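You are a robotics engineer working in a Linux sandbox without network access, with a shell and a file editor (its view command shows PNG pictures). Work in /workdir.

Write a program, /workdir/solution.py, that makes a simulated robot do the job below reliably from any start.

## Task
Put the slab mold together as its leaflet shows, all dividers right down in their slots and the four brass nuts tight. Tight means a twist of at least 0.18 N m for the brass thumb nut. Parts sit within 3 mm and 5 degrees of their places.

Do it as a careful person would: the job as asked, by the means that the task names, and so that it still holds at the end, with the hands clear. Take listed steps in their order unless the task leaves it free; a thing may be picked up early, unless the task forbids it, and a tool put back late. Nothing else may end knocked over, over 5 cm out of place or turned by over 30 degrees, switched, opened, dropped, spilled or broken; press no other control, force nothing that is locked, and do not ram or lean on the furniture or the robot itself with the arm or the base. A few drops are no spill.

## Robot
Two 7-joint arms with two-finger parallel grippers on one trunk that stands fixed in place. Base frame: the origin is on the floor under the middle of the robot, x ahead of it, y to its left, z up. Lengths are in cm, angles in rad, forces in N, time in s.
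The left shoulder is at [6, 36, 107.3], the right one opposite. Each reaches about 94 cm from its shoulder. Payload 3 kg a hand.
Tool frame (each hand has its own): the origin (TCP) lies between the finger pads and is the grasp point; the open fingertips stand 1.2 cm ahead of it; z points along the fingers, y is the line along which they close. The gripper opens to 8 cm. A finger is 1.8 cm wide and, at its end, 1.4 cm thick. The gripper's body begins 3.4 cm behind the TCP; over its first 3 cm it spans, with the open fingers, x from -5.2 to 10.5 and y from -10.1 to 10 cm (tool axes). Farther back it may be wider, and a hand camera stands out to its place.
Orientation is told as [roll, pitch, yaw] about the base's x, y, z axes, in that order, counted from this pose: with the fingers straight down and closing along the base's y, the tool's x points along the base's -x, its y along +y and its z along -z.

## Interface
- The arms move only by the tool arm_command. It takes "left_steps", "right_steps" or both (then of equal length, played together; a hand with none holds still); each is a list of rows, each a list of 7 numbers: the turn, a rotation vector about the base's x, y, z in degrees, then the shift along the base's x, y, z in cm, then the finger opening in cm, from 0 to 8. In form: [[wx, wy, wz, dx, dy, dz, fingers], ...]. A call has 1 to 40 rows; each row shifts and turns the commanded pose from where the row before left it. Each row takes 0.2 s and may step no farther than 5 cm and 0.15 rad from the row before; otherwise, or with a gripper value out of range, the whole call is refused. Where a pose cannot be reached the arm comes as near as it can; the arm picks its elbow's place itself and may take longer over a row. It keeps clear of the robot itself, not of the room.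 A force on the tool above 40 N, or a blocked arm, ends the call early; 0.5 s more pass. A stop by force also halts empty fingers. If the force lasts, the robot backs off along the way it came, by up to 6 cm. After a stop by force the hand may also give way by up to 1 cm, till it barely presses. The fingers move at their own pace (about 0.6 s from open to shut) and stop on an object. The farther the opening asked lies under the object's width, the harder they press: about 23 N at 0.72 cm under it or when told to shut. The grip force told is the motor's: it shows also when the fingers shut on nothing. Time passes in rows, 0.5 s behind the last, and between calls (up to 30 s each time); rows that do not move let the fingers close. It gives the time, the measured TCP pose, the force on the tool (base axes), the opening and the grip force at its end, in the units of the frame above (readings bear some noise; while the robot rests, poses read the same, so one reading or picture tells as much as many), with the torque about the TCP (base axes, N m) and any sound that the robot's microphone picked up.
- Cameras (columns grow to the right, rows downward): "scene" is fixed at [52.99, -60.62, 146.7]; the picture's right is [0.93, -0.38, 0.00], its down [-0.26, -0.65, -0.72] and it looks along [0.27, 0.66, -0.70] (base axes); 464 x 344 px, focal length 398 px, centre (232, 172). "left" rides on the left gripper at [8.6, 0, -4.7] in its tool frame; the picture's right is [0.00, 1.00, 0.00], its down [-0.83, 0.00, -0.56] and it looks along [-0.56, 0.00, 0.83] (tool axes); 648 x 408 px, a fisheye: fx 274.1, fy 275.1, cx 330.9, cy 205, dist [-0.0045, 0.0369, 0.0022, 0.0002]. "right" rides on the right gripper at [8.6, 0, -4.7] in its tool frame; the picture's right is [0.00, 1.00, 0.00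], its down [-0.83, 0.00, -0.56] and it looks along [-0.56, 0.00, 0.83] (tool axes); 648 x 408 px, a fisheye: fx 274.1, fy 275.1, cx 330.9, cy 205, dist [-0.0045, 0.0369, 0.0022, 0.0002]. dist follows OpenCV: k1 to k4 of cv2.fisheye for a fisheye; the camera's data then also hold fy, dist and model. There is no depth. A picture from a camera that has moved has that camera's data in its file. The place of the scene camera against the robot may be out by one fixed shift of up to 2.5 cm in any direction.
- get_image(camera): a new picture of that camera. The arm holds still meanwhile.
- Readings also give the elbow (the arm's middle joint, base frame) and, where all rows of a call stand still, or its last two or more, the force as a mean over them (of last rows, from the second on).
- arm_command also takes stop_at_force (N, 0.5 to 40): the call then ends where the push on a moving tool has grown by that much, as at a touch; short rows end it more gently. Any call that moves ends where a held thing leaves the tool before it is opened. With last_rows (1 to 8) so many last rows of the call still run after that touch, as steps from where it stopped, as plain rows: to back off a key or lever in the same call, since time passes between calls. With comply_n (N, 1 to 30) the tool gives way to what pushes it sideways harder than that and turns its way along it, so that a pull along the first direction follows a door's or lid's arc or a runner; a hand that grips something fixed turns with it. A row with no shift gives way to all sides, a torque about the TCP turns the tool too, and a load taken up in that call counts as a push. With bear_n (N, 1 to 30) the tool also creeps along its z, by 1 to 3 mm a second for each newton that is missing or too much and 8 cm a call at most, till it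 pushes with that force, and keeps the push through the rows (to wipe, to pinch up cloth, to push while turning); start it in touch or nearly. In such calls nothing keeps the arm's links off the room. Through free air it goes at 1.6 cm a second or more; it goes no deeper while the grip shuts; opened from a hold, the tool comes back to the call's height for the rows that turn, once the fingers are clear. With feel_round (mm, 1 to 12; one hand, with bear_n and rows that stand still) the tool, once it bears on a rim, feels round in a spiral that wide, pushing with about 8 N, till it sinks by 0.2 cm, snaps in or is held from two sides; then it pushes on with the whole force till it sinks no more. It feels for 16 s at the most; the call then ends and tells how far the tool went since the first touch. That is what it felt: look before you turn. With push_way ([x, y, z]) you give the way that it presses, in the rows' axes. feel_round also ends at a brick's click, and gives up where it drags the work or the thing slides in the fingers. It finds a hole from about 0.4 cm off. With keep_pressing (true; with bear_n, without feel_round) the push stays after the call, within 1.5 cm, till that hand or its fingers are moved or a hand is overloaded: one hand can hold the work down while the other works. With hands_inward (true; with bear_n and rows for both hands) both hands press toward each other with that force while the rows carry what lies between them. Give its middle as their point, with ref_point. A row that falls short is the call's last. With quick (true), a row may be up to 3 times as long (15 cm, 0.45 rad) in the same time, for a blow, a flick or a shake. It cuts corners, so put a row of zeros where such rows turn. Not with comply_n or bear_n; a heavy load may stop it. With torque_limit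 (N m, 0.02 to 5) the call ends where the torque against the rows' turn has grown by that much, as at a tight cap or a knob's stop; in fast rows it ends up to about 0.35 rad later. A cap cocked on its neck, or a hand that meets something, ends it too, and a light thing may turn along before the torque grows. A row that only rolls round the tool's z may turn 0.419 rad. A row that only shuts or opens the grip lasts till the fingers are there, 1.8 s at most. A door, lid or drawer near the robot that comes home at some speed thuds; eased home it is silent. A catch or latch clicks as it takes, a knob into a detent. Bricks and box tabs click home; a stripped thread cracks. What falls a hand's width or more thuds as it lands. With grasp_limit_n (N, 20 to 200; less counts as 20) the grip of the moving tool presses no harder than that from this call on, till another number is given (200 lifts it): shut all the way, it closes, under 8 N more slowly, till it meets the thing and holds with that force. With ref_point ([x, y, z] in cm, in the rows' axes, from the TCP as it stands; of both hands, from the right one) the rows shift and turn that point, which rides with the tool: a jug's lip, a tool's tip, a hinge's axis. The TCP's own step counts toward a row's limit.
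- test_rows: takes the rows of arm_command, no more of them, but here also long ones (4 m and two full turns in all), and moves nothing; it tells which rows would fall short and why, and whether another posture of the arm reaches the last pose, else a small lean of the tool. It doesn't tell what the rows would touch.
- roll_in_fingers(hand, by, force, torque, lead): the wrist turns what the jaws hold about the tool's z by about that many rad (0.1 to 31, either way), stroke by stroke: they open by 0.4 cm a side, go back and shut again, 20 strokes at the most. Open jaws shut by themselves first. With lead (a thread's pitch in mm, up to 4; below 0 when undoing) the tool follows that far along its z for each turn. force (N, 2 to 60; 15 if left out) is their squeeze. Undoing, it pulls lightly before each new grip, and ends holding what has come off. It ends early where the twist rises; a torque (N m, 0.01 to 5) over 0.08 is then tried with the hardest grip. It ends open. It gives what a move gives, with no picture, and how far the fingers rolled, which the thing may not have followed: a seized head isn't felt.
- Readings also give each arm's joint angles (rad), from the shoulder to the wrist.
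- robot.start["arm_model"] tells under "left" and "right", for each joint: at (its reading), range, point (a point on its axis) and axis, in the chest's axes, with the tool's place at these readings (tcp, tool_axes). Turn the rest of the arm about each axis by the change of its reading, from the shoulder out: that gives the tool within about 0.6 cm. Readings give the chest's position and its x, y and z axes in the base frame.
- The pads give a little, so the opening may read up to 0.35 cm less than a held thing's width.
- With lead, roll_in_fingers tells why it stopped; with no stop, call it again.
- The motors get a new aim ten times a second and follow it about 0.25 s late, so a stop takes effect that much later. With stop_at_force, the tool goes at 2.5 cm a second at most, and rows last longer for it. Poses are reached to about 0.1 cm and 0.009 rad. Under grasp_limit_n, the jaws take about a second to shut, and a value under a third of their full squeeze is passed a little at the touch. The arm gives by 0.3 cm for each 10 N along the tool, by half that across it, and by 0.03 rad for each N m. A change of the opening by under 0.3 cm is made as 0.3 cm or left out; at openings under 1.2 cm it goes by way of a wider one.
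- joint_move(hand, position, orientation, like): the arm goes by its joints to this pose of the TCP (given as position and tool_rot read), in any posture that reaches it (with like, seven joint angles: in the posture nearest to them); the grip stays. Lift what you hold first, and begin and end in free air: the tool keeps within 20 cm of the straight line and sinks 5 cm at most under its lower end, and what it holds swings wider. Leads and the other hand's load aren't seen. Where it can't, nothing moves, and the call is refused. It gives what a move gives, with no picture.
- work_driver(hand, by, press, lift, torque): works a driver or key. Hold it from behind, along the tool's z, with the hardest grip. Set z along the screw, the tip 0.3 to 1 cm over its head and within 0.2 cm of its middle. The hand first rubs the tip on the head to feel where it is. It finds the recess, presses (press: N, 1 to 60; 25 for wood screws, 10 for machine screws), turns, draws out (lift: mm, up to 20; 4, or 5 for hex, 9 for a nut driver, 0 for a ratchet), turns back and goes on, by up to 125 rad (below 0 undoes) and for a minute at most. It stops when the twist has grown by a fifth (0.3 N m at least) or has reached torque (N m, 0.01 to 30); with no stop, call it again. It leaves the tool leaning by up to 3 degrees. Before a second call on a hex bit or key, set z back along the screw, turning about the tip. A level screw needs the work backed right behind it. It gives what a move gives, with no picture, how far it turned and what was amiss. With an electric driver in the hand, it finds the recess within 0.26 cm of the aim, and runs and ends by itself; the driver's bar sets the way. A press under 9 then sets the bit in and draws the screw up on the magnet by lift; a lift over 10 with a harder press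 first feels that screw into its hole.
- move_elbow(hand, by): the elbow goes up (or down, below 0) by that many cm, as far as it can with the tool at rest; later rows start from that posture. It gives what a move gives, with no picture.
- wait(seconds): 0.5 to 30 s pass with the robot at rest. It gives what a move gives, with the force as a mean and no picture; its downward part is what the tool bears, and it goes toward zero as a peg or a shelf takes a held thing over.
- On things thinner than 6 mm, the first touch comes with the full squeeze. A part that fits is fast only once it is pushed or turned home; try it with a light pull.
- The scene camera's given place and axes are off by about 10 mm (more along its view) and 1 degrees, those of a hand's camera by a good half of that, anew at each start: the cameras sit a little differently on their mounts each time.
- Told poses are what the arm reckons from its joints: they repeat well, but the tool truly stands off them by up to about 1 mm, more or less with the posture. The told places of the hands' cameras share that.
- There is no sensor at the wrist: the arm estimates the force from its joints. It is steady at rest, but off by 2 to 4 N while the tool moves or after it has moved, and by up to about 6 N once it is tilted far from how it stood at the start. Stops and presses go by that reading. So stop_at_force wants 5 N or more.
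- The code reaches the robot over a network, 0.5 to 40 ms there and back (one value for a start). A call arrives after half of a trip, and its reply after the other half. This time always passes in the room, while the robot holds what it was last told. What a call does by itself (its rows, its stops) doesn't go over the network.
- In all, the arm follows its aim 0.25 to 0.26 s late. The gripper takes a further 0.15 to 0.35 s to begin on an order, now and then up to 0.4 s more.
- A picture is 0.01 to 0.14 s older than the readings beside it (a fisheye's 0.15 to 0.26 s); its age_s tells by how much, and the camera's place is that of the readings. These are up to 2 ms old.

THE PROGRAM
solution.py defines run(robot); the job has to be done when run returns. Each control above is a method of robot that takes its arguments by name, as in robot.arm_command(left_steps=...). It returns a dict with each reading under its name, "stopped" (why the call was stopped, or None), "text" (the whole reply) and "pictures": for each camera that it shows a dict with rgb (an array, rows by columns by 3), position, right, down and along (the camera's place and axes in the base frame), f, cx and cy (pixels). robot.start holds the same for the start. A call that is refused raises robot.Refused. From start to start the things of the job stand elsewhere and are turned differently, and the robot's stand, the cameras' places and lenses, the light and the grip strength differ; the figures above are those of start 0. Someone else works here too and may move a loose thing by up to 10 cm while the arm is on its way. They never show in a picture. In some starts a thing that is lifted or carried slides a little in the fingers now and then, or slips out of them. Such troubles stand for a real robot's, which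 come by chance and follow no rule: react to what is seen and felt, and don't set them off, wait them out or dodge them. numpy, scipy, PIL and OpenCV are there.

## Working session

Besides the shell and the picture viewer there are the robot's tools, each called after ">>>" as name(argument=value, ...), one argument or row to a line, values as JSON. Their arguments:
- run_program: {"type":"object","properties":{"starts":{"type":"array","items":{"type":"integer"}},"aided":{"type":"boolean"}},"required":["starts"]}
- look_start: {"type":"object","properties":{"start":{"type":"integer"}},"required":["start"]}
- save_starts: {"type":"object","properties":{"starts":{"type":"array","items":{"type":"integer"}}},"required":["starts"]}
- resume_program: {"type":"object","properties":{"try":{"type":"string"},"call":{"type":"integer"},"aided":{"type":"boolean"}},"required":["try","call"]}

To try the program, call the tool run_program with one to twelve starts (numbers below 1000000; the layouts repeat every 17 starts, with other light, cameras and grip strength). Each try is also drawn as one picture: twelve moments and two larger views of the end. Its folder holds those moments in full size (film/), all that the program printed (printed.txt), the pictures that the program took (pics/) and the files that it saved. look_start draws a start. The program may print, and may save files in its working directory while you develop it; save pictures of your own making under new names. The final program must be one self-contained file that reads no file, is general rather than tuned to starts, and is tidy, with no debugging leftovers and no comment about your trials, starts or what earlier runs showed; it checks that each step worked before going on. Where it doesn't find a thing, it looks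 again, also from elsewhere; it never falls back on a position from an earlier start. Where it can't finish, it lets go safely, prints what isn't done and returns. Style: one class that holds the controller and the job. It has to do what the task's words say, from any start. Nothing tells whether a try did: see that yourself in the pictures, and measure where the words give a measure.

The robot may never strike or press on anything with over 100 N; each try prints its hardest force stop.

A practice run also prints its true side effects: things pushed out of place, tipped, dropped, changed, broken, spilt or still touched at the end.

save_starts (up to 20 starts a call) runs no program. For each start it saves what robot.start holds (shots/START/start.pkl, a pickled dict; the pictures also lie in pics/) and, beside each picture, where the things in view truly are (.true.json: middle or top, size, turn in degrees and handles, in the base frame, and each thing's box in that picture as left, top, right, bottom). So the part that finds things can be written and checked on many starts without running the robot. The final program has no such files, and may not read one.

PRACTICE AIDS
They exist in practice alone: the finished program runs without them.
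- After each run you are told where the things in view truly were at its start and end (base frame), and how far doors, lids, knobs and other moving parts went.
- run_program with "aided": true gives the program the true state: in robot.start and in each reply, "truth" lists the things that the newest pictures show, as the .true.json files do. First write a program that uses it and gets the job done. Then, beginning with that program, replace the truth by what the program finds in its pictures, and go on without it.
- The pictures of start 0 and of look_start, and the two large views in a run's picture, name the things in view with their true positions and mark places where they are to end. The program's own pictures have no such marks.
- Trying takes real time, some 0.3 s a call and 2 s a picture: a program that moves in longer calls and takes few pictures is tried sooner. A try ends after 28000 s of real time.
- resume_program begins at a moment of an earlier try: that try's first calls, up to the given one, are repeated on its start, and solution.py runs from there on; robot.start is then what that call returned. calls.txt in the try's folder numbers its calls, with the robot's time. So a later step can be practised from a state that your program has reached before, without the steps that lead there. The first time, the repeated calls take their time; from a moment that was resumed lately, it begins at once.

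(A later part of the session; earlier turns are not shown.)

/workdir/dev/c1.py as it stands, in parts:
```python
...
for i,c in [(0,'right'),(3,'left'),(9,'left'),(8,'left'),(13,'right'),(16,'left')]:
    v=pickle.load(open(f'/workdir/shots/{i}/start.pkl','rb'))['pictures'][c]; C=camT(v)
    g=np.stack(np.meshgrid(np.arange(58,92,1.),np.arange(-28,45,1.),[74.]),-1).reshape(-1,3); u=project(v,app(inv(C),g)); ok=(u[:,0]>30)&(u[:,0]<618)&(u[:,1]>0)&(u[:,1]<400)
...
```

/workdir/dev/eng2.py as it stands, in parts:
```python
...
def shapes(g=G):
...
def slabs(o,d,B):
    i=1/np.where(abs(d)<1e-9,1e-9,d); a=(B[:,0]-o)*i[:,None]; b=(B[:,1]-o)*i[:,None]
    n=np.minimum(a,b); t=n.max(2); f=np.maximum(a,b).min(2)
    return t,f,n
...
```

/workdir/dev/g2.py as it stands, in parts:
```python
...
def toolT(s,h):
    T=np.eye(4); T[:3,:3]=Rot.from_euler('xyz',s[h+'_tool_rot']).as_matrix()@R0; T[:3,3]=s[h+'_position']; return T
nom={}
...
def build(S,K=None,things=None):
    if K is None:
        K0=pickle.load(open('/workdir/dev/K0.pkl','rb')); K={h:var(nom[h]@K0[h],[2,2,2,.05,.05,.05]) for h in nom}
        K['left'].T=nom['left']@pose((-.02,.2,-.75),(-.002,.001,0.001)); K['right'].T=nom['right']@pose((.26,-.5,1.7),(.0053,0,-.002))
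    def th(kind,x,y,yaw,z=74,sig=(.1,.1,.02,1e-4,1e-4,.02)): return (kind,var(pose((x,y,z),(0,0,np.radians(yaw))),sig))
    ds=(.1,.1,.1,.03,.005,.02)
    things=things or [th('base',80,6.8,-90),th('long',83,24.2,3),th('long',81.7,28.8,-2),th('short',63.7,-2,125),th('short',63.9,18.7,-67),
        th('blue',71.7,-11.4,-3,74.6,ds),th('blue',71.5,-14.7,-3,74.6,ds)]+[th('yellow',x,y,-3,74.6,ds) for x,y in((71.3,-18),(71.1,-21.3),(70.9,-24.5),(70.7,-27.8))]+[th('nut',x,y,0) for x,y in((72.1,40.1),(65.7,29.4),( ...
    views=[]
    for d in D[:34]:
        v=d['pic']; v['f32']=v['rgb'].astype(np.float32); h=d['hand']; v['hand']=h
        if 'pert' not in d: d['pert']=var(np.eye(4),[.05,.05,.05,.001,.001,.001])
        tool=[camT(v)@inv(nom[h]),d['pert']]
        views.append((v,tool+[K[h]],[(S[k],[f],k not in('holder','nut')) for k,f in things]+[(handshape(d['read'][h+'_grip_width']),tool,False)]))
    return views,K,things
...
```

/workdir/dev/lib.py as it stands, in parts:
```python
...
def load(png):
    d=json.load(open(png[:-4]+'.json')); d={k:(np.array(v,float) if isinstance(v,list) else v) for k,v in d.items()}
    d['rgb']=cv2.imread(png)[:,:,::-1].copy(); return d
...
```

View /workdir/v/a.png

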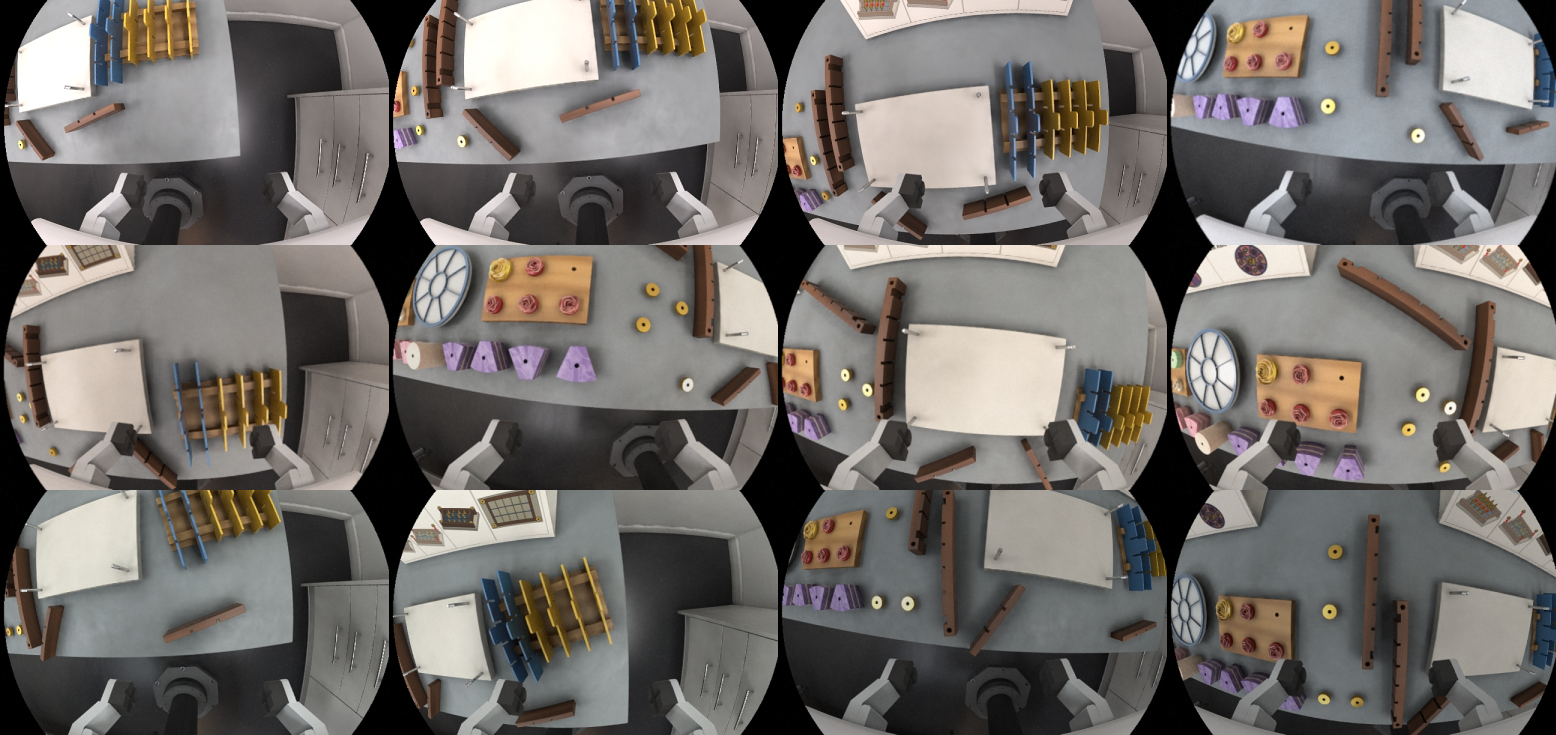

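```bash
mkdir -p /workdir/src; cd /workdir/src; cat > a_head.py <<'EOF'
"""Puts the slab mold together: long walls, short walls, long dividers, cross dividers, nuts.

Each part is a small model of boxes and cylinders. Its pose comes from fitting the model's edges to the pictures
of the hand cameras, which are first calibrated on the mold's base. Lengths are in cm, angles in rad, and poses
are 4 x 4 matrices. A part's frame has its origin under its middle, x along its length, and its grooves on -y.
"""
from itertools import product
from types import SimpleNamespace as Record

import cv2
import numpy as np
from scipy import ndimage
from scipy.spatial.transform import Rotation

SIDE = {'left': 1, 'right': -1}
DOWN = np.diag([-1., 1, -1, 1])
HALF_TURN = np.diag([-1., -1, 1, 1])
AREA = (54, 104, -38, 66)

TABLE, WHITE, BROWN, BLUE, YELLOW, BRASS, STEEL, WOOD, DARK, HAND = range(10)
TOP_COLOUR = np.array([(140, 145, 145), (225, 220, 205), (140, 95, 75), (70, 110, 155), (190, 155, 55),
                       (210, 175, 70), (150, 150, 150), (150, 110, 65), (30, 20, 16), (90, 90, 90)], float)
SIDE_COLOUR = TOP_COLOUR * np.array([1, .62, .55, .55, .6, .6, .8, .6, 1, 1])[:, None]

PLATE, WALL, STUD_TOP, NUT = 2.2, 4., 7.5, 1.4
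STUD_X, STUD_Y, SHORT_X, BLUE_Y, YELLOW_X = 11.25, 6.9, 9.6, 2.05, (-5.49, -1.83, 1.83, 5.49)
COUNT = {'long': 2, 'short': 2, 'blue': 2, 'yellow': 4, 'nut': 4}
NAME = {'long': 'long wall', 'short': 'short wall', 'blue': 'long divider', 'yellow': 'cross divider', 'nut': 'nut'}

inv, norm = np.linalg.inv, np.linalg.norm


def pose(shift=(0, 0, 0), turn=(0, 0, 0)):
    frame = np.eye(4)
    frame[:3, :3], frame[:3, 3] = Rotation.from_rotvec(turn).as_matrix(), shift
    return frame


def level(x, y, z, yaw=0.):
    return pose((x, y, z), (0, 0, yaw))


def tool(place, yaw, lean=0.):
    """A tool pose with the fingers down; a positive lean lifts the camera."""
    return level(*place, yaw) @ pose(turn=(0, lean, 0)) @ DOWN


def apply(frame, points):
    return np.asarray(points) @ frame[:3, :3].T + frame[:3, 3]


def twist(frame):
    return np.r_[frame[:3, 3], Rotation.from_matrix(frame[:3, :3]).as_rotvec()]


def heading(frame):
    return np.arctan2(frame[1, 0], frame[0, 0])


def ramp(value, start, end):
    return np.clip((value - start) / (end - start), 0, 1)


def link(frame, spread=None):
    """A pose that a fit may change, with the spread (3 shifts, 3 turns) of the belief in it; None is fixed."""
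    return Record(frame=frame.copy(), spread=spread)


def product_of(links):
    frame = np.eye(4)
    for item in links:
        frame = frame @ item.frame
    return frame


def comb(length, y0, y1, z0, z1, cuts):
    """The boxes that are left of a bar after the cuts, each given as (middle, width)."""
    ends = [-length / 2] + [e for x, w in sorted(cuts) for e in (x - w / 2, x + w / 2)] + [length / 2]
    return [((a, y0, z0), (b, y1, z1)) for a, b in zip(ends[::2], ends[1::2])]


def solid(material, boxes, posts=(), holes=()):
    """A shape of boxes and upright posts (x, y, radius, foot, top, material), with points along its edges."""
    boxes = np.array(boxes, float).reshape(-1, 2, 3)
    points, tangents = [], []
    for (low, high), axis, a, b in product(boxes, range(3), (0, 1), (0, 1)):
        across, count = [k for k in range(3) if k != axis], max(1, round((high - low)[axis] / .15))
        line = np.tile(low, (count, 1))
        line[:, across] += (high - low)[across] * (a, b)
        line[:, axis] += (np.arange(count) + .5) * (high - low)[axis] / count
        beside = [line[:, None] + np.dot(d, np.eye(3)[across]) for d in product((-.01, .01), repeat=2)]
        filled = sum(((p > boxes[:, 0]) & (p < boxes[:, 1])).all(2).any(1) for p in beside)
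        points.append(line[filled % 2 == 1])
        tangents.append(np.tile(np.eye(3)[axis], (len(points[-1]), 1)))
    for x, y, radius, z in [(*ring[:3], z) for ring in (*posts, *holes) for z in ring[3:5]]:
        angle = np.linspace(0, 2 * np.pi, int(radius * 52), endpoint=False)
        points.append(np.c_[x + radius * np.cos(angle), y + radius * np.sin(angle), z + 0 * angle])
        tangents.append(np.c_[-np.sin(angle), np.cos(angle), 0 * angle])
    points = np.vstack(points)
    return Record(material=material, boxes=boxes, posts=posts, holes=holes, points=points,
                  tangents=np.vstack(tangents), bounds=np.array([points.min(0), points.max(0)]))


def mold_shapes():
    narrow, pair = [(x, .45) for x in YELLOW_X], [(-BLUE_Y, .45), (BLUE_Y, .45)]
    wide, tab = [(-SHORT_X, 1.35), (SHORT_X, 1.35)], [((-1.3, -.15, WALL), (1.3, .15, 5.9))]
    studs = [(a * STUD_X, b * STUD_Y, .3, PLATE, STUD_TOP, STEEL) for a in (-1, 1) for b in (-1, 1)]
    return {
        'base': solid(WHITE, [((-13, -8.6, 0), (13, 8.6, PLATE))], studs),
        'long': solid(BROWN, [((-12.2, -.3, 0), (12.2, .88, WALL))] + comb(24.4, -.88, -.3, 0, WALL, narrow + wide),
                      holes=[(a * STUD_X, 0, .37, 0, WALL) for a in (-1, 1)]),
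        'short': solid(BROWN, [((-6.5, -.1, 0), (6.5, .58, WALL))] + comb(13, -.58, -.1, 0, WALL, pair)),
        'blue': solid(BLUE, [((-9.4, -.15, 0), (9.4, .15, 1.9))] + comb(18.8, -.15, .15, 1.9, WALL, narrow) + tab),
        'yellow': solid(YELLOW, [((-6.5, -.15, 2), (6.5, .15, WALL))] + comb(13, -.15, .15, 0, 2, pair) + tab),
        'nut': solid(BRASS, [], [(0, 0, 1.28, 0, NUT, BRASS)], [(0, 0, .31, 0, NUT)]),
        'holder': solid(WOOD, [((-5.6, -9.5, 0), (5.6, 9.5, .6))]
                        + [((x - .8, -9.5, .6), (x + .8, 9.5, 1.8)) for x in (-4, 4)])}


def gripper_boxes(width, extra=0.):
    """The gripper at an opening as boxes in the tool frame, each grown by the extra."""
    boxes = [((-1.3, -10.2, -5), (1.3, 10.2, -3.4)), ((-3, -10.2, -10), (3, 10.2, -4.2)),
             ((-5.2, -1.5, -8.2), (0, 1.5, -4.3)), ((0, -1.5, -12), (10.5, 1.5, -5.4)),
             ((7.6, -1.5, -8), (9.6, 1.5, -4.7)), ((-5, -5, -28), (5, 5, -10))]
    for side, (y0, y1, z0, z1) in product((-1, 1), ((0, 1.4, -.6, 1.2), (.1, 1.9, -1.4, -.6), (.3, 2.6, -3.4, -1.4))):
        near, far = sorted(side * (width / 2 + np.array([y0, y1])))
        boxes.append(((-.9, near, z0), (.9, far, z1)))
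    return np.array(boxes) + np.array([[-extra], [extra]])


def box_distance(points, boxes):
    """The signed distance from each point to the nearest box."""
    gap = abs(points[:, None] - boxes.mean(1)) - (boxes[:, 1] - boxes[:, 0]) / 2
    return (norm(np.maximum(gap, 0), axis=2) + np.minimum(gap.max(2), 0)).min(1)


def slab_hits(origin, directions, boxes):
    """Where rays enter each box, where they leave it, and where they enter its three slabs."""
    scale = 1 / np.where(abs(directions) < 1e-9, 1e-9, directions)[:, None]
    first, second = (boxes[:, 0] - origin) * scale, (boxes[:, 1] - origin) * scale
    entries = np.minimum(first, second)
    return entries.max(2), np.maximum(first, second).min(2), entries


def shape_hits(shape, origin, directions):
    """The depth, the normal and the material at which rays in the shape's frame meet it."""
    rows = np.arange(len(directions))
    depth, normal = np.full(len(rows), np.inf), np.zeros((len(rows), 3))
    material = np.full(len(rows), shape.material)
    if len(shape.boxes):
        enter, leave, entries = slab_hits(origin, directions, shape.boxes)
        enter = np.where((enter < leave) & (enter > 0), enter, np.inf)
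        depth, axis = enter.min(1), entries[rows, enter.argmin(1)].argmax(1)
        normal[rows, axis] = -np.sign(directions[rows, axis])
    for x, y, radius, foot, top, skin in shape.posts:
        offset, flat, rise = origin[:2] - (x, y), directions[:, :2], directions[:, 2] + 1e-12
        square, half = (flat ** 2).sum(1) + 1e-12, flat @ offset
        root = np.sqrt(np.maximum(half ** 2 - square * (offset @ offset - radius ** 2), 0))
        caps, mantle = np.sort([(foot - origin[2]) / rise, (top - origin[2]) / rise], 0), (-half - root) / square
        enter = np.maximum(caps[0], mantle)
        hit = (enter < np.minimum(caps[1], (root - half) / square)) & (enter > 0) & (enter < depth)
        outward = np.where((caps[0] > mantle)[:, None], np.outer(-np.sign(rise), (0, 0, 1)),
                           np.c_[(offset + enter[:, None] * flat) / radius, 0 * rise])
        depth[hit], normal[hit], material[hit] = enter[hit], outward[hit], skin
    spot = origin + np.where(np.isfinite(depth), depth, 0)[:, None] * directions
    for x, y, radius, _, _ in shape.holes:
        material[(norm(spot[:, :2] - (x, y), axis=1) < radius) & (abs(normal[:, 2]) > .5)] = DARK
    if shape.material == BROWN:
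        material[((spot > shape.bounds[0] + .01) & (spot < shape.bounds[1] - .01)).all(1)] = DARK
    return depth, normal, material


def cast(origin, directions, scene, table):
    """Follows rays into a list of (shape, pose); gives their depth, the index met, its material and its colour."""
    depth = np.where(directions[:, 2] < -1e-3, (table - .02 - origin[2]) / np.minimum(directions[:, 2], -1e-3), 1e4)
    index, material, facing = np.full(len(depth), -1), np.full(len(depth), TABLE), np.ones(len(depth))
    for k, (shape, frame) in enumerate(scene):
        start, ways = (origin - frame[:3, 3]) @ frame[:3, :3], directions @ frame[:3, :3]
        enter, leave, _ = slab_hits(start, ways, shape.bounds[None])
        near = np.flatnonzero((enter[:, 0] < np.minimum(leave[:, 0], depth)) & (leave[:, 0] > 0))
        if len(near):
            reach, normal, skin = shape_hits(shape, start, ways[near])
            hit = reach < depth[near]
            rays = near[hit]
            depth[rays], index[rays], material[rays] = reach[hit], k, skin[hit]
            facing[rays] = normal[hit] @ frame[2, :3]
    facing = facing.clip(0, 1)[:, None]
    return depth, index, material, TOP_COLOUR[material] * facing + SIDE_COLOUR[material] * (1 - facing)


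def fisheye(lens, angle):
    return angle * np.polyval([*lens.dist[::-1], 1], angle ** 2)


def project(lens, points):
    """The pixels of points given in the camera's frame."""
    radius = np.hypot(points[..., 0], points[..., 1]) + 1e-12
    scale = fisheye(lens, np.arctan2(radius, points[..., 2]).clip(0, 1.6)) / radius
    return lens.centre + lens.focal * points[..., :2] * scale[..., None]


def rays_of(lens, pixels):
    """The unit directions of pixels in the camera's frame."""
    flat, angles = (pixels - lens.centre) / lens.focal, np.linspace(0, 1.6, 400)
    radius = norm(flat, axis=-1, keepdims=True) + 1e-12
    angle = np.interp(radius, fisheye(lens, angles), angles)
    return np.concatenate([np.sin(angle) * flat / radius, np.cos(angle)], -1)


def in_picture(lens, pixels):
    return ((pixels > 5) & (pixels < lens.size - 6)).all(-1) & (norm((pixels - lens.centre) / lens.focal, axis=-1) < 1.1)


def colour_classes(image):
    """How much each pixel of a balanced picture looks like each material, from 0 to 255."""
    smooth = cv2.GaussianBlur(image, (0, 0), .8)
    log = np.log(smooth + 6)
    red, blue = log[..., 0] - log[..., 1], log[..., 2] - log[..., 1]
    tint, hue, light = np.hypot(red, blue), np.degrees(np.arctan2(-blue, red)), smooth.mean(2) / 144
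    classes = {TABLE: ramp(np.hypot(red + .035, blue), .09, .05) * ramp(light, .35, .5) * ramp(light, 1.35, 1.2),
               WHITE: ramp(tint, .24, .18) * ramp(light, 1.12, 1.3),
               BROWN: ramp(tint, .14, .22) * ramp(hue, 5, 15) * ramp(hue, 52, 44),
               BLUE: ramp(tint, .18, .28) * ramp(abs(hue + 142), 35, 20),
               YELLOW: ramp(tint, .3, .5) * ramp(hue, 62, 70) * ramp(hue, 110, 100),
               WOOD: ramp(tint, .3, .45) * ramp(hue, 42, 50) * ramp(hue, 70, 64)}
    classes[BRASS] = np.maximum(classes[YELLOW], ramp(light, 1.15, 1.35) * ramp(abs(hue - 85), 35, 25))
    return {material: np.uint8(255 * share) for material, share in classes.items()}


EOF
cat > b_see.py <<'EOF'
class MoldBuilder:
    """The controller and the job."""

    def __init__(self, robot):
        self.robot, self.reading = robot, robot.start
        self.shapes, self.things, self.base = mold_shapes(), [], None
        self.table, self.clutter, self.bare = 74., np.zeros((0, 3)), None
        self.aim = {hand: self.tool_pose(hand) for hand in SIDE}
        self.opening = {hand: 8. for hand in SIDE}
        self.balance = {hand: np.ones(3, np.float32) for hand in SIDE}
        self.lens, self.mount = {}, {}
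        for hand in SIDE:
            shot, camera = robot.start['pictures'][hand], np.eye(4)
            camera[:3, :3] = Rotation.from_matrix(np.c_[shot['right'], shot['down'], shot['along']]).as_matrix()
            camera[:3, 3] = shot['position']
            self.mount[hand] = link(inv(self.aim[hand]) @ camera)
            self.lens[hand] = Record(centre=np.array([shot['cx'], shot['cy']]), dist=np.array(shot['dist']),
                                     focal=np.array([shot['f'], shot['fy']]), size=np.array(shot['rgb'].shape[1::-1]))

    # ------------------------------------------------------------------ things and their poses

    def tool_pose(self, hand):
        turn = Rotation.from_euler('xyz', self.reading[hand + '_tool_rot']).as_rotvec()
        return pose(self.reading[hand + '_position'], turn) @ DOWN

    def thing(self, kind, frame):
        """A thing rides on the table (carrier None), on the base, or in a hand (carrier is the hand's name)."""
        return Record(kind=kind, shape=self.shapes[kind], link=link(frame), carrier=None, slot=None)

    def chain(self, thing, view=None):
        if thing.carrier is None:
            return [thing.link]
        if thing.carrier is self.base:
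            return [self.base.link, thing.link]
        return (view.arms[thing.carrier] if view else [link(self.tool_pose(thing.carrier))]) + [thing.link]

    def where(self, thing, view=None):
        return product_of(self.chain(thing, view))

    def camera_chain(self, view):
        return view.arms[view.hand] + [self.mount[view.hand]]

    def camera(self, view):
        return product_of(self.camera_chain(view))

    def scene(self, view, things):
        """The things, and after them both grippers, as they stood for this picture."""
        return ([(thing.shape, self.where(thing, view)) for thing in things]
                + [(view.grippers[hand], product_of(view.arms[hand])) for hand in SIDE])

    # ------------------------------------------------------------------ pictures

    def look(self, *hands):
        """Takes a picture with each of these hands once the arms have come to rest."""
        self.reading = self.robot.wait(seconds=.7)
        arms = {hand: [link(self.tool_pose(hand)), link(np.eye(4), [.05] * 3 + [.0015] * 3)] for hand in SIDE}
        grippers = {}
        for hand in SIDE:
            boxes = gripper_boxes(self.reading[hand + '_grip_width'], .15)
            boxes = boxes if len(hands) > 1 or hand not in hands else np.delete(boxes, (3, 4), 0)
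            grippers[hand] = Record(material=HAND, boxes=boxes, posts=(), holes=(),
                                    bounds=np.array([boxes[:, 0].min(0), boxes[:, 1].max(0)]))
        views = []
        for hand in hands:
            raw = self.robot.get_image(camera=hand)['pictures'][hand]['rgb'].astype(np.float32)
            view = Record(hand=hand, lens=self.lens[hand], arms=arms, grippers=grippers)
            self.balance_colours(view, raw)
            view.image = raw * self.balance[hand]
            view.classes = colour_classes(view.image)
            views.append(view)
        return views

    def visible(self, view, points, things=()):
        """The pixels of points, and whether each is in the picture and hidden by neither a thing nor a gripper."""
        camera = self.camera(view)
        pixels = project(view.lens, apply(inv(camera), points))
        seen = in_picture(view.lens, pixels)
        ways = points[seen] - camera[:3, 3]
        distance = norm(ways, axis=1)
        seen[seen] = cast(camera[:3, 3], ways / distance[:, None], self.scene(view, things), 0)[0] > distance - .06
        return pixels, seen

    def balance_colours(self, view, raw):
        """Sets the camera's colour gains so that the bare table takes on its usual colour."""
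        points = np.array(list(product(np.arange(59., 95), np.arange(-27., 44), [self.table])))
        pixels, seen = self.visible(view, points, self.things)
        column, row = pixels[seen].round().astype(int).T
        log = np.log(raw[row, column] + 4)
        log = log[(np.ptp(log, axis=1) < .25) & (log.mean(1) > 3.8)]
        if len(log) > 40:
            usual = np.percentile(log, 40, axis=0)
            for _ in range(3):
                usual = np.median(log[np.argsort(np.ptp(log - usual, axis=1) + .3 * abs((log - usual).mean(1)))
                                      [:len(log) // 2]], 0)
            self.balance[view.hand] = np.float32(TOP_COLOUR[TABLE] / (np.exp(usual) - 4))

    # ------------------------------------------------------------------ fitting edges

    def expected_edges(self, view, scene, index, spacing):
        """The points on one shape's edges that should show in the picture, with the colour step across each."""
        (shape, frame), camera = scene[index], self.camera(view)
        eye, local = camera[:3, 3], inv(camera) @ frame
        points, tangents = [shape.points], [shape.tangents]
        for x, y, radius, foot, top, _ in shape.posts:
            away, z = inv(local)[:2, 3] - (x, y), np.arange(foot + .075, top, .15)
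            for side in (-1, 1) if norm(away) > 1.05 * radius else ():
                angle = np.arctan2(away[1], away[0]) + side * np.arccos(radius / norm(away))
                points.append(np.c_[x + radius * np.cos(angle) + 0 * z, y + radius * np.sin(angle) + 0 * z, z])
                tangents.append(np.tile((0, 0, 1.), (len(z), 1)))
        points, tangents = np.vstack(points), np.vstack(tangents)
        pixels = project(view.lens, apply(local, points))
        along = (project(view.lens, apply(local, points + .01 * tangents)) - pixels) * 15
        keep = in_picture(view.lens, pixels) & (np.arange(len(points)) * .618034 % 1 < norm(along, axis=1) / spacing)
        ways = apply(frame, points[keep]) - eye
        distance = norm(ways, axis=1)
        keep[keep] = cast(eye, ways / distance[:, None], scene, self.table)[0] > distance - .06
        points, tangents, pixels, along = points[keep], tangents[keep], pixels[keep], along[keep]
        along /= norm(along, axis=1, keepdims=True)
        across = along[:, ::-1] * (1, -1)
        probes = pixels[:, None] + across[:, None] * np.array([-1.6, -.4, .4, 1.6, -3, 3])[:, None]
        _, met, material, colour = cast(eye, rays_of(view.lens, probes).reshape(-1, 3) @ camera[:3, :3].T, scene,
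                                        self.table)
        met, material, colour = met.reshape(-1, 6), material.reshape(-1, 6), colour.reshape(-1, 6, 3)
        step = colour[:, 2] - colour[:, 1]
        size = norm(step, axis=1)
        uneven = norm(colour[:, 0] - colour[:, 1], axis=1) + norm(colour[:, 3] - colour[:, 2], axis=1)
        keep = (size > 20) & (uneven < .35 * size) & (material != HAND).all(1) & (met[:, 1:3] == index).any(1)
        return Record(points=points[keep], pixels=pixels[keep], along=along[keep], across=across[keep],
                      step=step[keep], lengthwise=abs(tangents[keep, 0]) > .999)

    @staticmethod
    def measure_edges(view, edges, search):
        """Finds each expected edge within so many pixels; sets where it was found and how much that counts."""
        shifts, rows = np.arange(-search - 2, search + 2.01, .5), np.arange(len(edges.pixels))
        spots = (edges.pixels[:, None, None] + edges.across[:, None, None] * shifts[:, None, None]
                 + edges.along[:, None, None] * np.array([[-.8], [.8]])).reshape(len(rows), -1, 2)
        profile = cv2.remap(view.image, np.float32(spots), None, cv2.INTER_CUBIC).reshape(len(rows), -1, 2, 3).mean(2)
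        size = norm(edges.step, axis=1, keepdims=True)
        slope = 2 * ndimage.gaussian_filter1d((profile * (edges.step / size)[:, None]).sum(2), 1.3, order=1)
        peaks = slope * (slope == ndimage.maximum_filter1d(slope, 3)) * (abs(shifts) <= search)
        best = (np.minimum(peaks, .3 * size) * np.exp(-.5 * (shifts / search) ** 2)).argmax(1).clip(3, len(shifts) - 4)
        edges.weight = ramp(peaks[rows, best] - np.maximum(3, .05 * size[:, 0]), 0, 10)
        light = ndimage.gaussian_filter1d((profile.clip(0) / 255) ** 2.2, 1.3, axis=1, order=1)
        slope = (light * light[rows, best][:, None]).sum(2)
        for _ in range(2):
            best = best - 1 + np.argmax([slope[rows, best + k] for k in (-1, 0, 1)], 0)
        before, peak, after = (slope[rows, best + k] for k in (-1, 0, 1))
        shift = shifts[best] + .25 * ((before - after) / np.minimum(before - 2 * peak + after, -1e-14)).clip(-1, 1)
        edges.found = edges.pixels + edges.across * shift[:, None]

    def edge_equations(self, edges, columns):
        """Sets the edges' misses in pixels and gives their derivatives by the links that have columns."""
        view, chain = edges.view, self.chain(edges.thing, edges.view)
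        to_camera, world = inv(self.camera(view)), apply(product_of(chain), edges.points)
        pixels = project(view.lens, apply(to_camera, world[:, None] + np.r_[[[0, 0, 0]], np.eye(3) * 1e-3]))
        edges.miss = ((edges.found - pixels[:, 0]) * edges.across).sum(1)
        gradient = ((pixels[:, 1:] - pixels[:, :1]) * edges.across[:, None]).sum(2) * 1e3
        slopes = np.zeros((len(world), 6 * len(columns)))
        for sign, links in ((1, chain), (-1, self.camera_chain(view))):
            for k, item in enumerate(links):
                if id(item) in columns:
                    frame, first = product_of(links[:k + 1]), columns[id(item)]
                    local = gradient @ frame[:3, :3]
                    slopes[:, first:first + 6] += sign * np.c_[local, np.cross(apply(inv(frame), world), local)]
        return slopes

    def fit(self, views, things, searches=(6, 3, 2)):
        """Fits the things' poses to the pictures, searching ever nearer; sets how well each one matches."""
        present = things + [other for other in self.things if all(other is not thing for thing in things)]
        links = [item for view in views for item in self.camera_chain(view)]
        links += [item for view in views for thing in things for item in self.chain(thing, view)]
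        free = list({id(item): item for item in links if item.spread is not None}.values())
        columns, priors = {id(item): 6 * k for k, item in enumerate(free)}, [inv(item.frame) for item in free]
        stiffness = np.concatenate([item.spread for item in free]) ** -2.
        for search in searches:
            measured = []
            for view in views:
                scene = self.scene(view, present)
                for index, thing in enumerate(things):
                    edges = self.expected_edges(view, scene, index, max(1.5, search / 2))
                    if len(edges.points):
                        edges.view, edges.thing = view, thing
                        self.measure_edges(view, edges, search)
                        measured.append(edges)
            for round_ in range(4):
                matrix = np.diag(stiffness)
                pull = -stiffness * np.concatenate([twist(prior @ item.frame) for prior, item in zip(priors, free)])
                for edges in measured:
                    slopes = self.edge_equations(edges, columns)
                    weight = edges.weight / (1 + (edges.miss / max(.4, search / (2 + round_))) ** 2) / .36
                    matrix += slopes.T @ (slopes * weight[:, None])
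                    pull += slopes.T @ (weight * edges.miss)
                for item, change in zip(free, np.linalg.solve(matrix, pull).reshape(-1, 2, 3)):
                    item.frame = item.frame @ pose(*change)
        for thing in things:
            self.rate(thing, [edges for edges in measured if edges.thing is thing])
        return measured

    def rate(self, thing, measured):
        """Sets the number of a thing's edge points in view, the share that match, and the matches less the misses."""
        good = np.concatenate([[]] + [(abs(edges.miss) < 1) & (edges.weight > .2) for edges in measured])
        lengthwise = np.concatenate([[]] + [edges.lengthwise for edges in measured]) > 0
        thing.shown, thing.support = len(good), 2 * good.sum() - len(good)
        thing.match = min((good[part].sum() + 2) / (part.sum() + 4) for part in (lengthwise, ~lengthwise)
                          if part.sum() >= len(good) / 50)

    # ------------------------------------------------------------------ finding things

    def evidence(self, views, material, heights, cell, hidden_by=()):
        """A map of the table: in what share of the pictures the points at these heights show the material."""
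        xs, ys = np.arange(*AREA[:2], cell), np.arange(*AREA[2:], cell)
        points = np.stack(np.meshgrid(xs, ys, self.table + np.array(heights), indexing='ij'), -1).reshape(-1, 3)
        total, count = np.zeros(len(points)), np.zeros(len(points))
        for view in views:
            ways = points - self.camera(view)[:3, 3]
            steep = -ways[:, 2] / norm(ways, axis=1)
            near = np.flatnonzero(steep > .55)
            pixels, seen = self.visible(view, points[near], hidden_by)
            (column, row), near = pixels[seen].round().astype(int).T, near[seen]
            total[near] += steep[near] ** 4 * view.classes[material][row, column] / 255
            count[near] += steep[near] ** 4
        return (total / (count + .1)).reshape(len(xs), len(ys), -1).mean(2)

    @staticmethod
    def footprints(chart, cell, length, width, rim, count):
        """The best places (score, x, y, yaw) for a rectangle that stands out from its rim in a map."""
        half = int((np.hypot(length, width) / 2 + rim) / cell) + 1
        x, y = np.mgrid[-half:half + 1, -half:half + 1] * cell
        best, best_yaw = np.full(chart.shape, -1.), np.zeros(chart.shape)
        for yaw in np.arange(0, np.pi, .05 if length > width else 4):
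            along, across = x * np.cos(yaw) + y * np.sin(yaw), y * np.cos(yaw) - x * np.sin(yaw)
            beyond = np.maximum(abs(along) - length / 2, abs(across) - width / 2)
            inside, around = ramp(beyond, cell / 2, -cell / 2), (beyond > cell) & (beyond < rim + cell)
            ends = around & (abs(along) > length / 2) & (abs(across) < max(width / 2, cell))
            kernel = inside / inside.sum() - .6 * around / around.sum() - .15 * ends / ends.sum()
            score = cv2.filter2D(chart, -1, kernel, borderType=cv2.BORDER_CONSTANT)
            best_yaw[score > best], best = yaw, np.maximum(score, best)
        peaks = np.argwhere((best == ndimage.maximum_filter(best, int(2 / cell) + 1)) & (best > .15))
        found = [(best[i, j], AREA[0] + i * cell, AREA[2] + j * cell, best_yaw[i, j]) for i, j in peaks]
        return sorted(found, reverse=True)[:count]

    def nearest_views(self, views, place, count):
        def cost(view):
            pixels, seen = self.visible(view, place[None])
            return norm(self.camera(view)[:3, 3] - place) + 100 * (not seen[0])
        return sorted(views, key=cost)[:count]
EOF
cat > ../dev/off.py <<'EOF'
"""offline helpers: load the solution's class and feed it recorded views"""
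import sys,glob,pickle,time,json
import numpy as np, cv2
sys.path.insert(0,'/workdir/dev')
np.set_printoptions(precision=2,suppress=True,linewidth=160)
src=''.join(open(f).read() for f in sorted(glob.glob('/workdir/src/[a-y]_*.py')))
open('/workdir/dev/sol.py','w').write(src)
from sol import *
import sol
from lay import layout
class Fake:
    def __init__(s,start): s.start=pickle.load(open(f'/workdir/shots/{start}/start.pkl','rb'))
    def wait(s,seconds): return s.d['read']
    def get_image(s,camera): return {'pictures':{camera:s.d['pic']}}
def survey(start):
    r=Fake(start); m=MoldBuilder(r); V=[]
    for d in pickle.load(open(f'/workdir/runs/007_start{start}/D.pkl','rb')): r.d=d; V+=m.look(d['hand'])
    return m,V
def draw(view,measured,sc=2):
    im=cv2.resize(np.uint8(view.image.clip(0,255)),None,fx=sc,fy=sc,interpolation=cv2.INTER_CUBIC)
    for e in measured:
        if e.view is view:
            for u,r,w in zip(e.found-e.across*e.miss[:,None],e.miss,e.weight):
                x,y=np.int32((u+.5)*sc)
                if 0<=x<im.shape[1] and 0<=y<im.shape[0]: im[y,x]=(0,0,255) if w<.2 else (0,255,0) if abs(r)<1 else (255,0,0)
    return im
def save(im,name='a'): cv2.imwrite(f'/workdir/v/{name}.png',im[:,:,::-1] if im.ndim==3 else im)
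STARTS=[0,1,3,4,6,8,9,10,12,13,14,16]
EOF
cat > /tmp/t.py <<'EOF'
import sys; sys.path.insert(0,'/workdir/dev')
from off import *
ims=[]
for s in STARTS:
    t=time.time(); m,V=survey(s); t1=time.time()
    ch=m.evidence(V,WHITE,[PLATE],.5); c=m.footprints(ch,.5,26,17.2,2,3); ims.append(np.uint8(ch[::-1,::-1]*255))
    told={h:m.mount[h].frame.copy() for h in SIDE}
    b=m.thing('base',level(c[0][1],c[0][2],74,c[0][3])); b.link.spread=[1,1,.5,.002,.002,.1]
    for h in SIDE: m.mount[h].spread=[.6,.6,1.5,.01,.01,.01]
    W=[v for v in V if norm(m.camera(v)[:2,3]-b.link.frame[:2,3])<26]; t2=time.time()
    ms=m.fit(W,[b],(14,9,5,3,2))
    print(s,np.array(c)[:2].ravel(),len(W),'match %.2f'%b.match,twist(b.link.frame),*[twist(inv(told[h])@m.mount[h].frame)*[1,1,1,1e3,1e3,1e3] for h in SIDE],'%.1f %.1f %.1f'%(t1-t,t2-t1,time.time()-t2))
save(cv2.resize(np.vstack([np.hstack(ims[k:k+4]) for k in (0,4,8)]),None,fx=1.5,fy=1.5))
EOF
python3 /tmp/t.py
```

```text
0 [ 0.88 80.    7.    1.55  0.55 84.   11.    3.1 ] 18 match 0.79 [80.01  6.89 73.88  0.    0.    1.57] [-0.05  0.25 -0.82 -4.83  1.16  1.43] [ 0.36 -0.07  1.68  4.75  0.38 -2.72] 0.5 0.3 1.0
1 [ 0.9 80.  16.5  1.6  0.5 84.5 12.5  0. ] 17 match 0.80 [80.05 16.86 73.87  0.    0.    1.57] [-0.3  -0.39  0.93 -5.09  7.33  5.66] [-0.36 -0.54 -0.9   2.77  7.03  4.37] 0.6 0.3 0.9
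3 [ 0.91 80.    7.    1.55  0.53 85.   11.    0.  ] 18 match 0.81 [80.    6.78 73.91 -0.    0.    1.57] [ 0.14  0.29 -0.34  0.45  8.25 -3.11] [ 0.2   0.04  0.11  1.7   2.98 14.02] 0.4 0.3 1.0
4 [ 0.88 80.    7.    1.6   0.29 90.   11.5   0.  ] 19 match 0.82 [80.05  6.89 73.96 -0.    0.    1.57] [0.68 0.16 0.44 4.37 6.05 5.5 ] [ 0.09  0.94 -1.34  0.15  5.8  15.32] 0.4 0.3 1.1
6 [ 0.9  80.    7.    1.6   0.26 90.   11.    0.  ] 19 match 0.79 [80.    6.85 73.87 -0.    0.    1.57] [-0.22 -0.2  -0.01 -6.89  1.98  0.02] [ 0.23  0.63  0.82 -2.04  5.87  2.3 ] 0.4 0.3 1.1
8 [ 0.9  80.    6.5   1.55  0.22 90.5  10.5   0.  ] 18 match 0.82 [80.05  6.84 73.96  0.    0.    1.57] [-0.34  0.08 -0.53  0.54 -0.65 -7.24] [-0.39  0.02 -0.62 -3.81 -4.31  3.68] 0.4 0.3 1.0
9 [ 0.91 80.    7.    1.6   0.28 90.    2.5   0.  ] 19 match 0.82 [80.05  6.79 73.93 -0.    0.    1.57] [ 0.93  0.03  1.3   3.34 -9.74 -4.84] [-0.12  0.08 -0.03  1.34  2.99  0.18] 0.4 0.3 1.1
10 [ 0.91 80.    6.5   1.55  0.22 90.5   2.5   0.  ] 18 match 0.80 [79.99  6.82 73.89  0.    0.    1.57] [-0.03  0.38  1.08 11.58 -4.75  2.17] [ 0.36 -0.43 -0.62 -3.47  0.94 -9.24] 0.4 0.3 1.0
12 [ 0.93 80.    7.    1.6   0.52 85.    3.    0.  ] 18 match 0.81 [80.01  6.85 73.89  0.    0.    1.57] [-0.11 -0.34  0.49 -3.94  2.74 -0.92] [ 0.45 -0.31 -0.09  0.3  -3.76  3.73] 0.4 0.3 0.9
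13 [ 0.92 80.    7.    1.55  0.28 90.   11.5   0.  ] 19 match 0.84 [80.02  6.93 73.86  0.    0.    1.57] [-0.13  0.4   0.15 -3.04 -5.77 -0.85] [  0.01  -0.91   0.71 -14.93  -3.04  -2.52] 0.4 0.3 1.0
14 [ 0.84 79.5   7.5   1.55  0.45 84.5   3.    3.1 ] 18 match 0.76 [80.04  6.93 73.43  0.   -0.    1.57] [ 0.59 -0.37  0.26 -3.81  9.35  4.45] [ 0.17 -1.02 -1.12 -5.37  8.87 -3.34] 0.4 0.3 0.9
16 [ 0.92 79.5   6.5   1.6   0.56 84.    2.5   0.05] 18 match 0.81 [79.95  6.93 73.88  0.    0.    1.57] [  0.53  -0.46   0.28   1.54 -13.57  -1.93] [-0.96 -0.04 -0.4   8.08  3.98  2.55] 0.4 0.3 1.0
```

View /workdir/v/a.png

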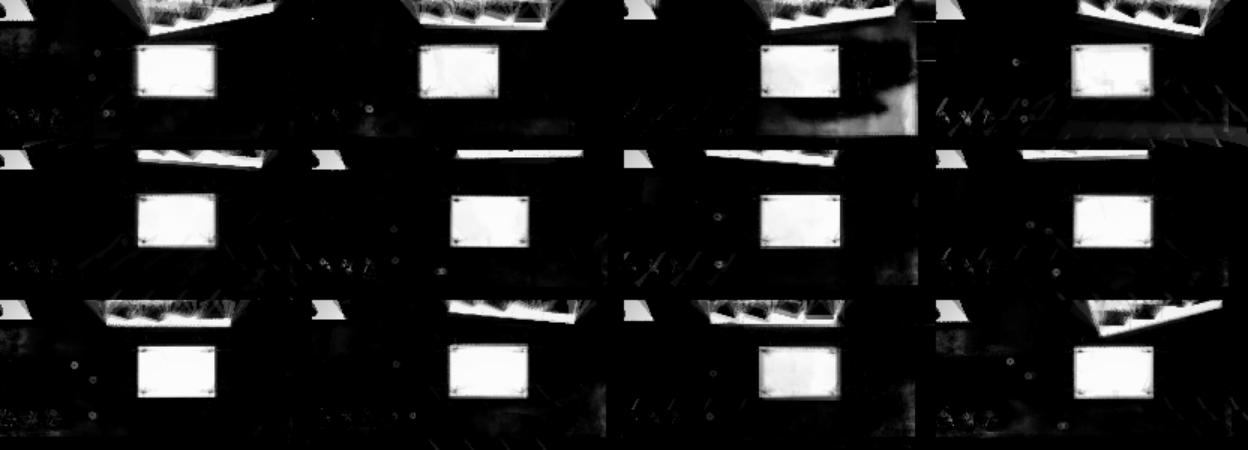

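```bash
cd /workdir; cat > /tmp/t.py <<'EOF'
import sys; sys.path.insert(0,'/workdir/dev')
from off import *
out={}
ims=[]
for s in STARTS:
    m,V=survey(s)
    ch=m.evidence(V,WHITE,[PLATE],.5); c=m.footprints(ch,.5,26,17.2,2,3)
    b=m.thing('base',level(c[0][1],c[0][2],74,c[0][3])); b.link.spread=[1,1,.01,.002,.002,.1]
    for h in SIDE: m.mount[h].spread=[.6,.6,1.5,.01,.01,.01]
    W=[v for v in V if norm(m.camera(v)[:2,3]-b.link.frame[:2,3])<26]
    ms=m.fit(W,[b],(14,9,5,3)); a=b.match; b.link.spread[2]=.5
    for v in V: v.arms[v.hand][1].frame=np.eye(4)
    ms=m.fit(W,[b],(8,5,3,2)); print(s,'%.2f %.2f'%(a,b.match),twist(b.link.frame),np.array([twist(v.arms[v.hand][1].frame) for v in W]).std(0)*[10,10,10,1e3,1e3,1e3])
    if s==14: save(np.vstack([np.hstack([draw(W[i],ms,1) for i in ii]) for ii in ((1,4),(7,-2))]),'b')
    for h in SIDE: m.mount[h].spread=None
    m.base=b; m.things=[b]; t=time.time()
    if s in (3,8,9,13):
        E=[m.evidence(V,BROWN,[1,3.7],.25),m.evidence(V,YELLOW,[2.5,3.7],.25),m.evidence(V,BLUE,[2.5,3.7],.25),m.evidence(V,BRASS,[1.3],.25)]; print(time.time()-t)
        ims.append(np.hstack([np.uint8(np.dstack([E[0]+E[1],E[1]+E[2]*.5,E[2]]).clip(0,1)[::-1,::-1]*255),np.uint8(np.dstack([E[3],E[3],m.evidence(V,WOOD,[1],.25)])[::-1,::-1]*255)]))
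save(cv2.resize(np.vstack(ims),None,fx=1.5,fy=1.5))
EOF
python3 /tmp/t.py
```

```text
0 0.79 0.79 [80.01  6.89 73.88  0.    0.    1.57] [0.33 0.43 0.25 0.83 0.92 0.73]
1 0.80 0.80 [80.05 16.86 73.86  0.    0.    1.57] [0.38 0.29 0.41 1.03 0.83 0.62]
3 0.81 0.81 [80.    6.78 73.91 -0.    0.    1.57] [0.48 0.65 0.31 1.43 1.01 0.83]
5.526518821716309
4 0.82 0.82 [80.04  6.89 73.97 -0.    0.    1.57] [0.37 0.51 0.32 0.86 0.71 0.61]
6 0.79 0.79 [80.    6.85 73.87 -0.    0.    1.57] [0.36 0.5  0.3  0.9  0.92 0.62]
8 0.82 0.82 [80.04  6.84 73.96  0.    0.    1.57] [0.45 0.5  0.27 1.02 0.82 0.57]
5.426100969314575
9 0.82 0.82 [80.05  6.79 73.93 -0.    0.    1.57] [0.32 0.39 0.28 0.93 0.87 0.86]
5.162279844284058
10 0.80 0.80 [79.99  6.82 73.89  0.    0.    1.57] [0.33 0.41 0.23 0.87 0.68 0.51]
12 0.81 0.81 [80.01  6.85 73.89  0.    0.    1.57] [0.38 0.41 0.25 0.99 0.78 0.85]
13 0.84 0.84 [80.02  6.93 73.85  0.    0.    1.57] [0.56 0.51 0.33 0.84 1.27 0.72]
4.887804985046387
14 0.76 0.82 [80.03  6.87 73.85  0.    0.    1.57] [0.35 0.37 0.25 0.66 0.9  0.56]
16 0.82 0.81 [79.95  6.93 73.88  0.    0.    1.57] [0.5  0.72 0.25 1.05 0.77 0.79]
```

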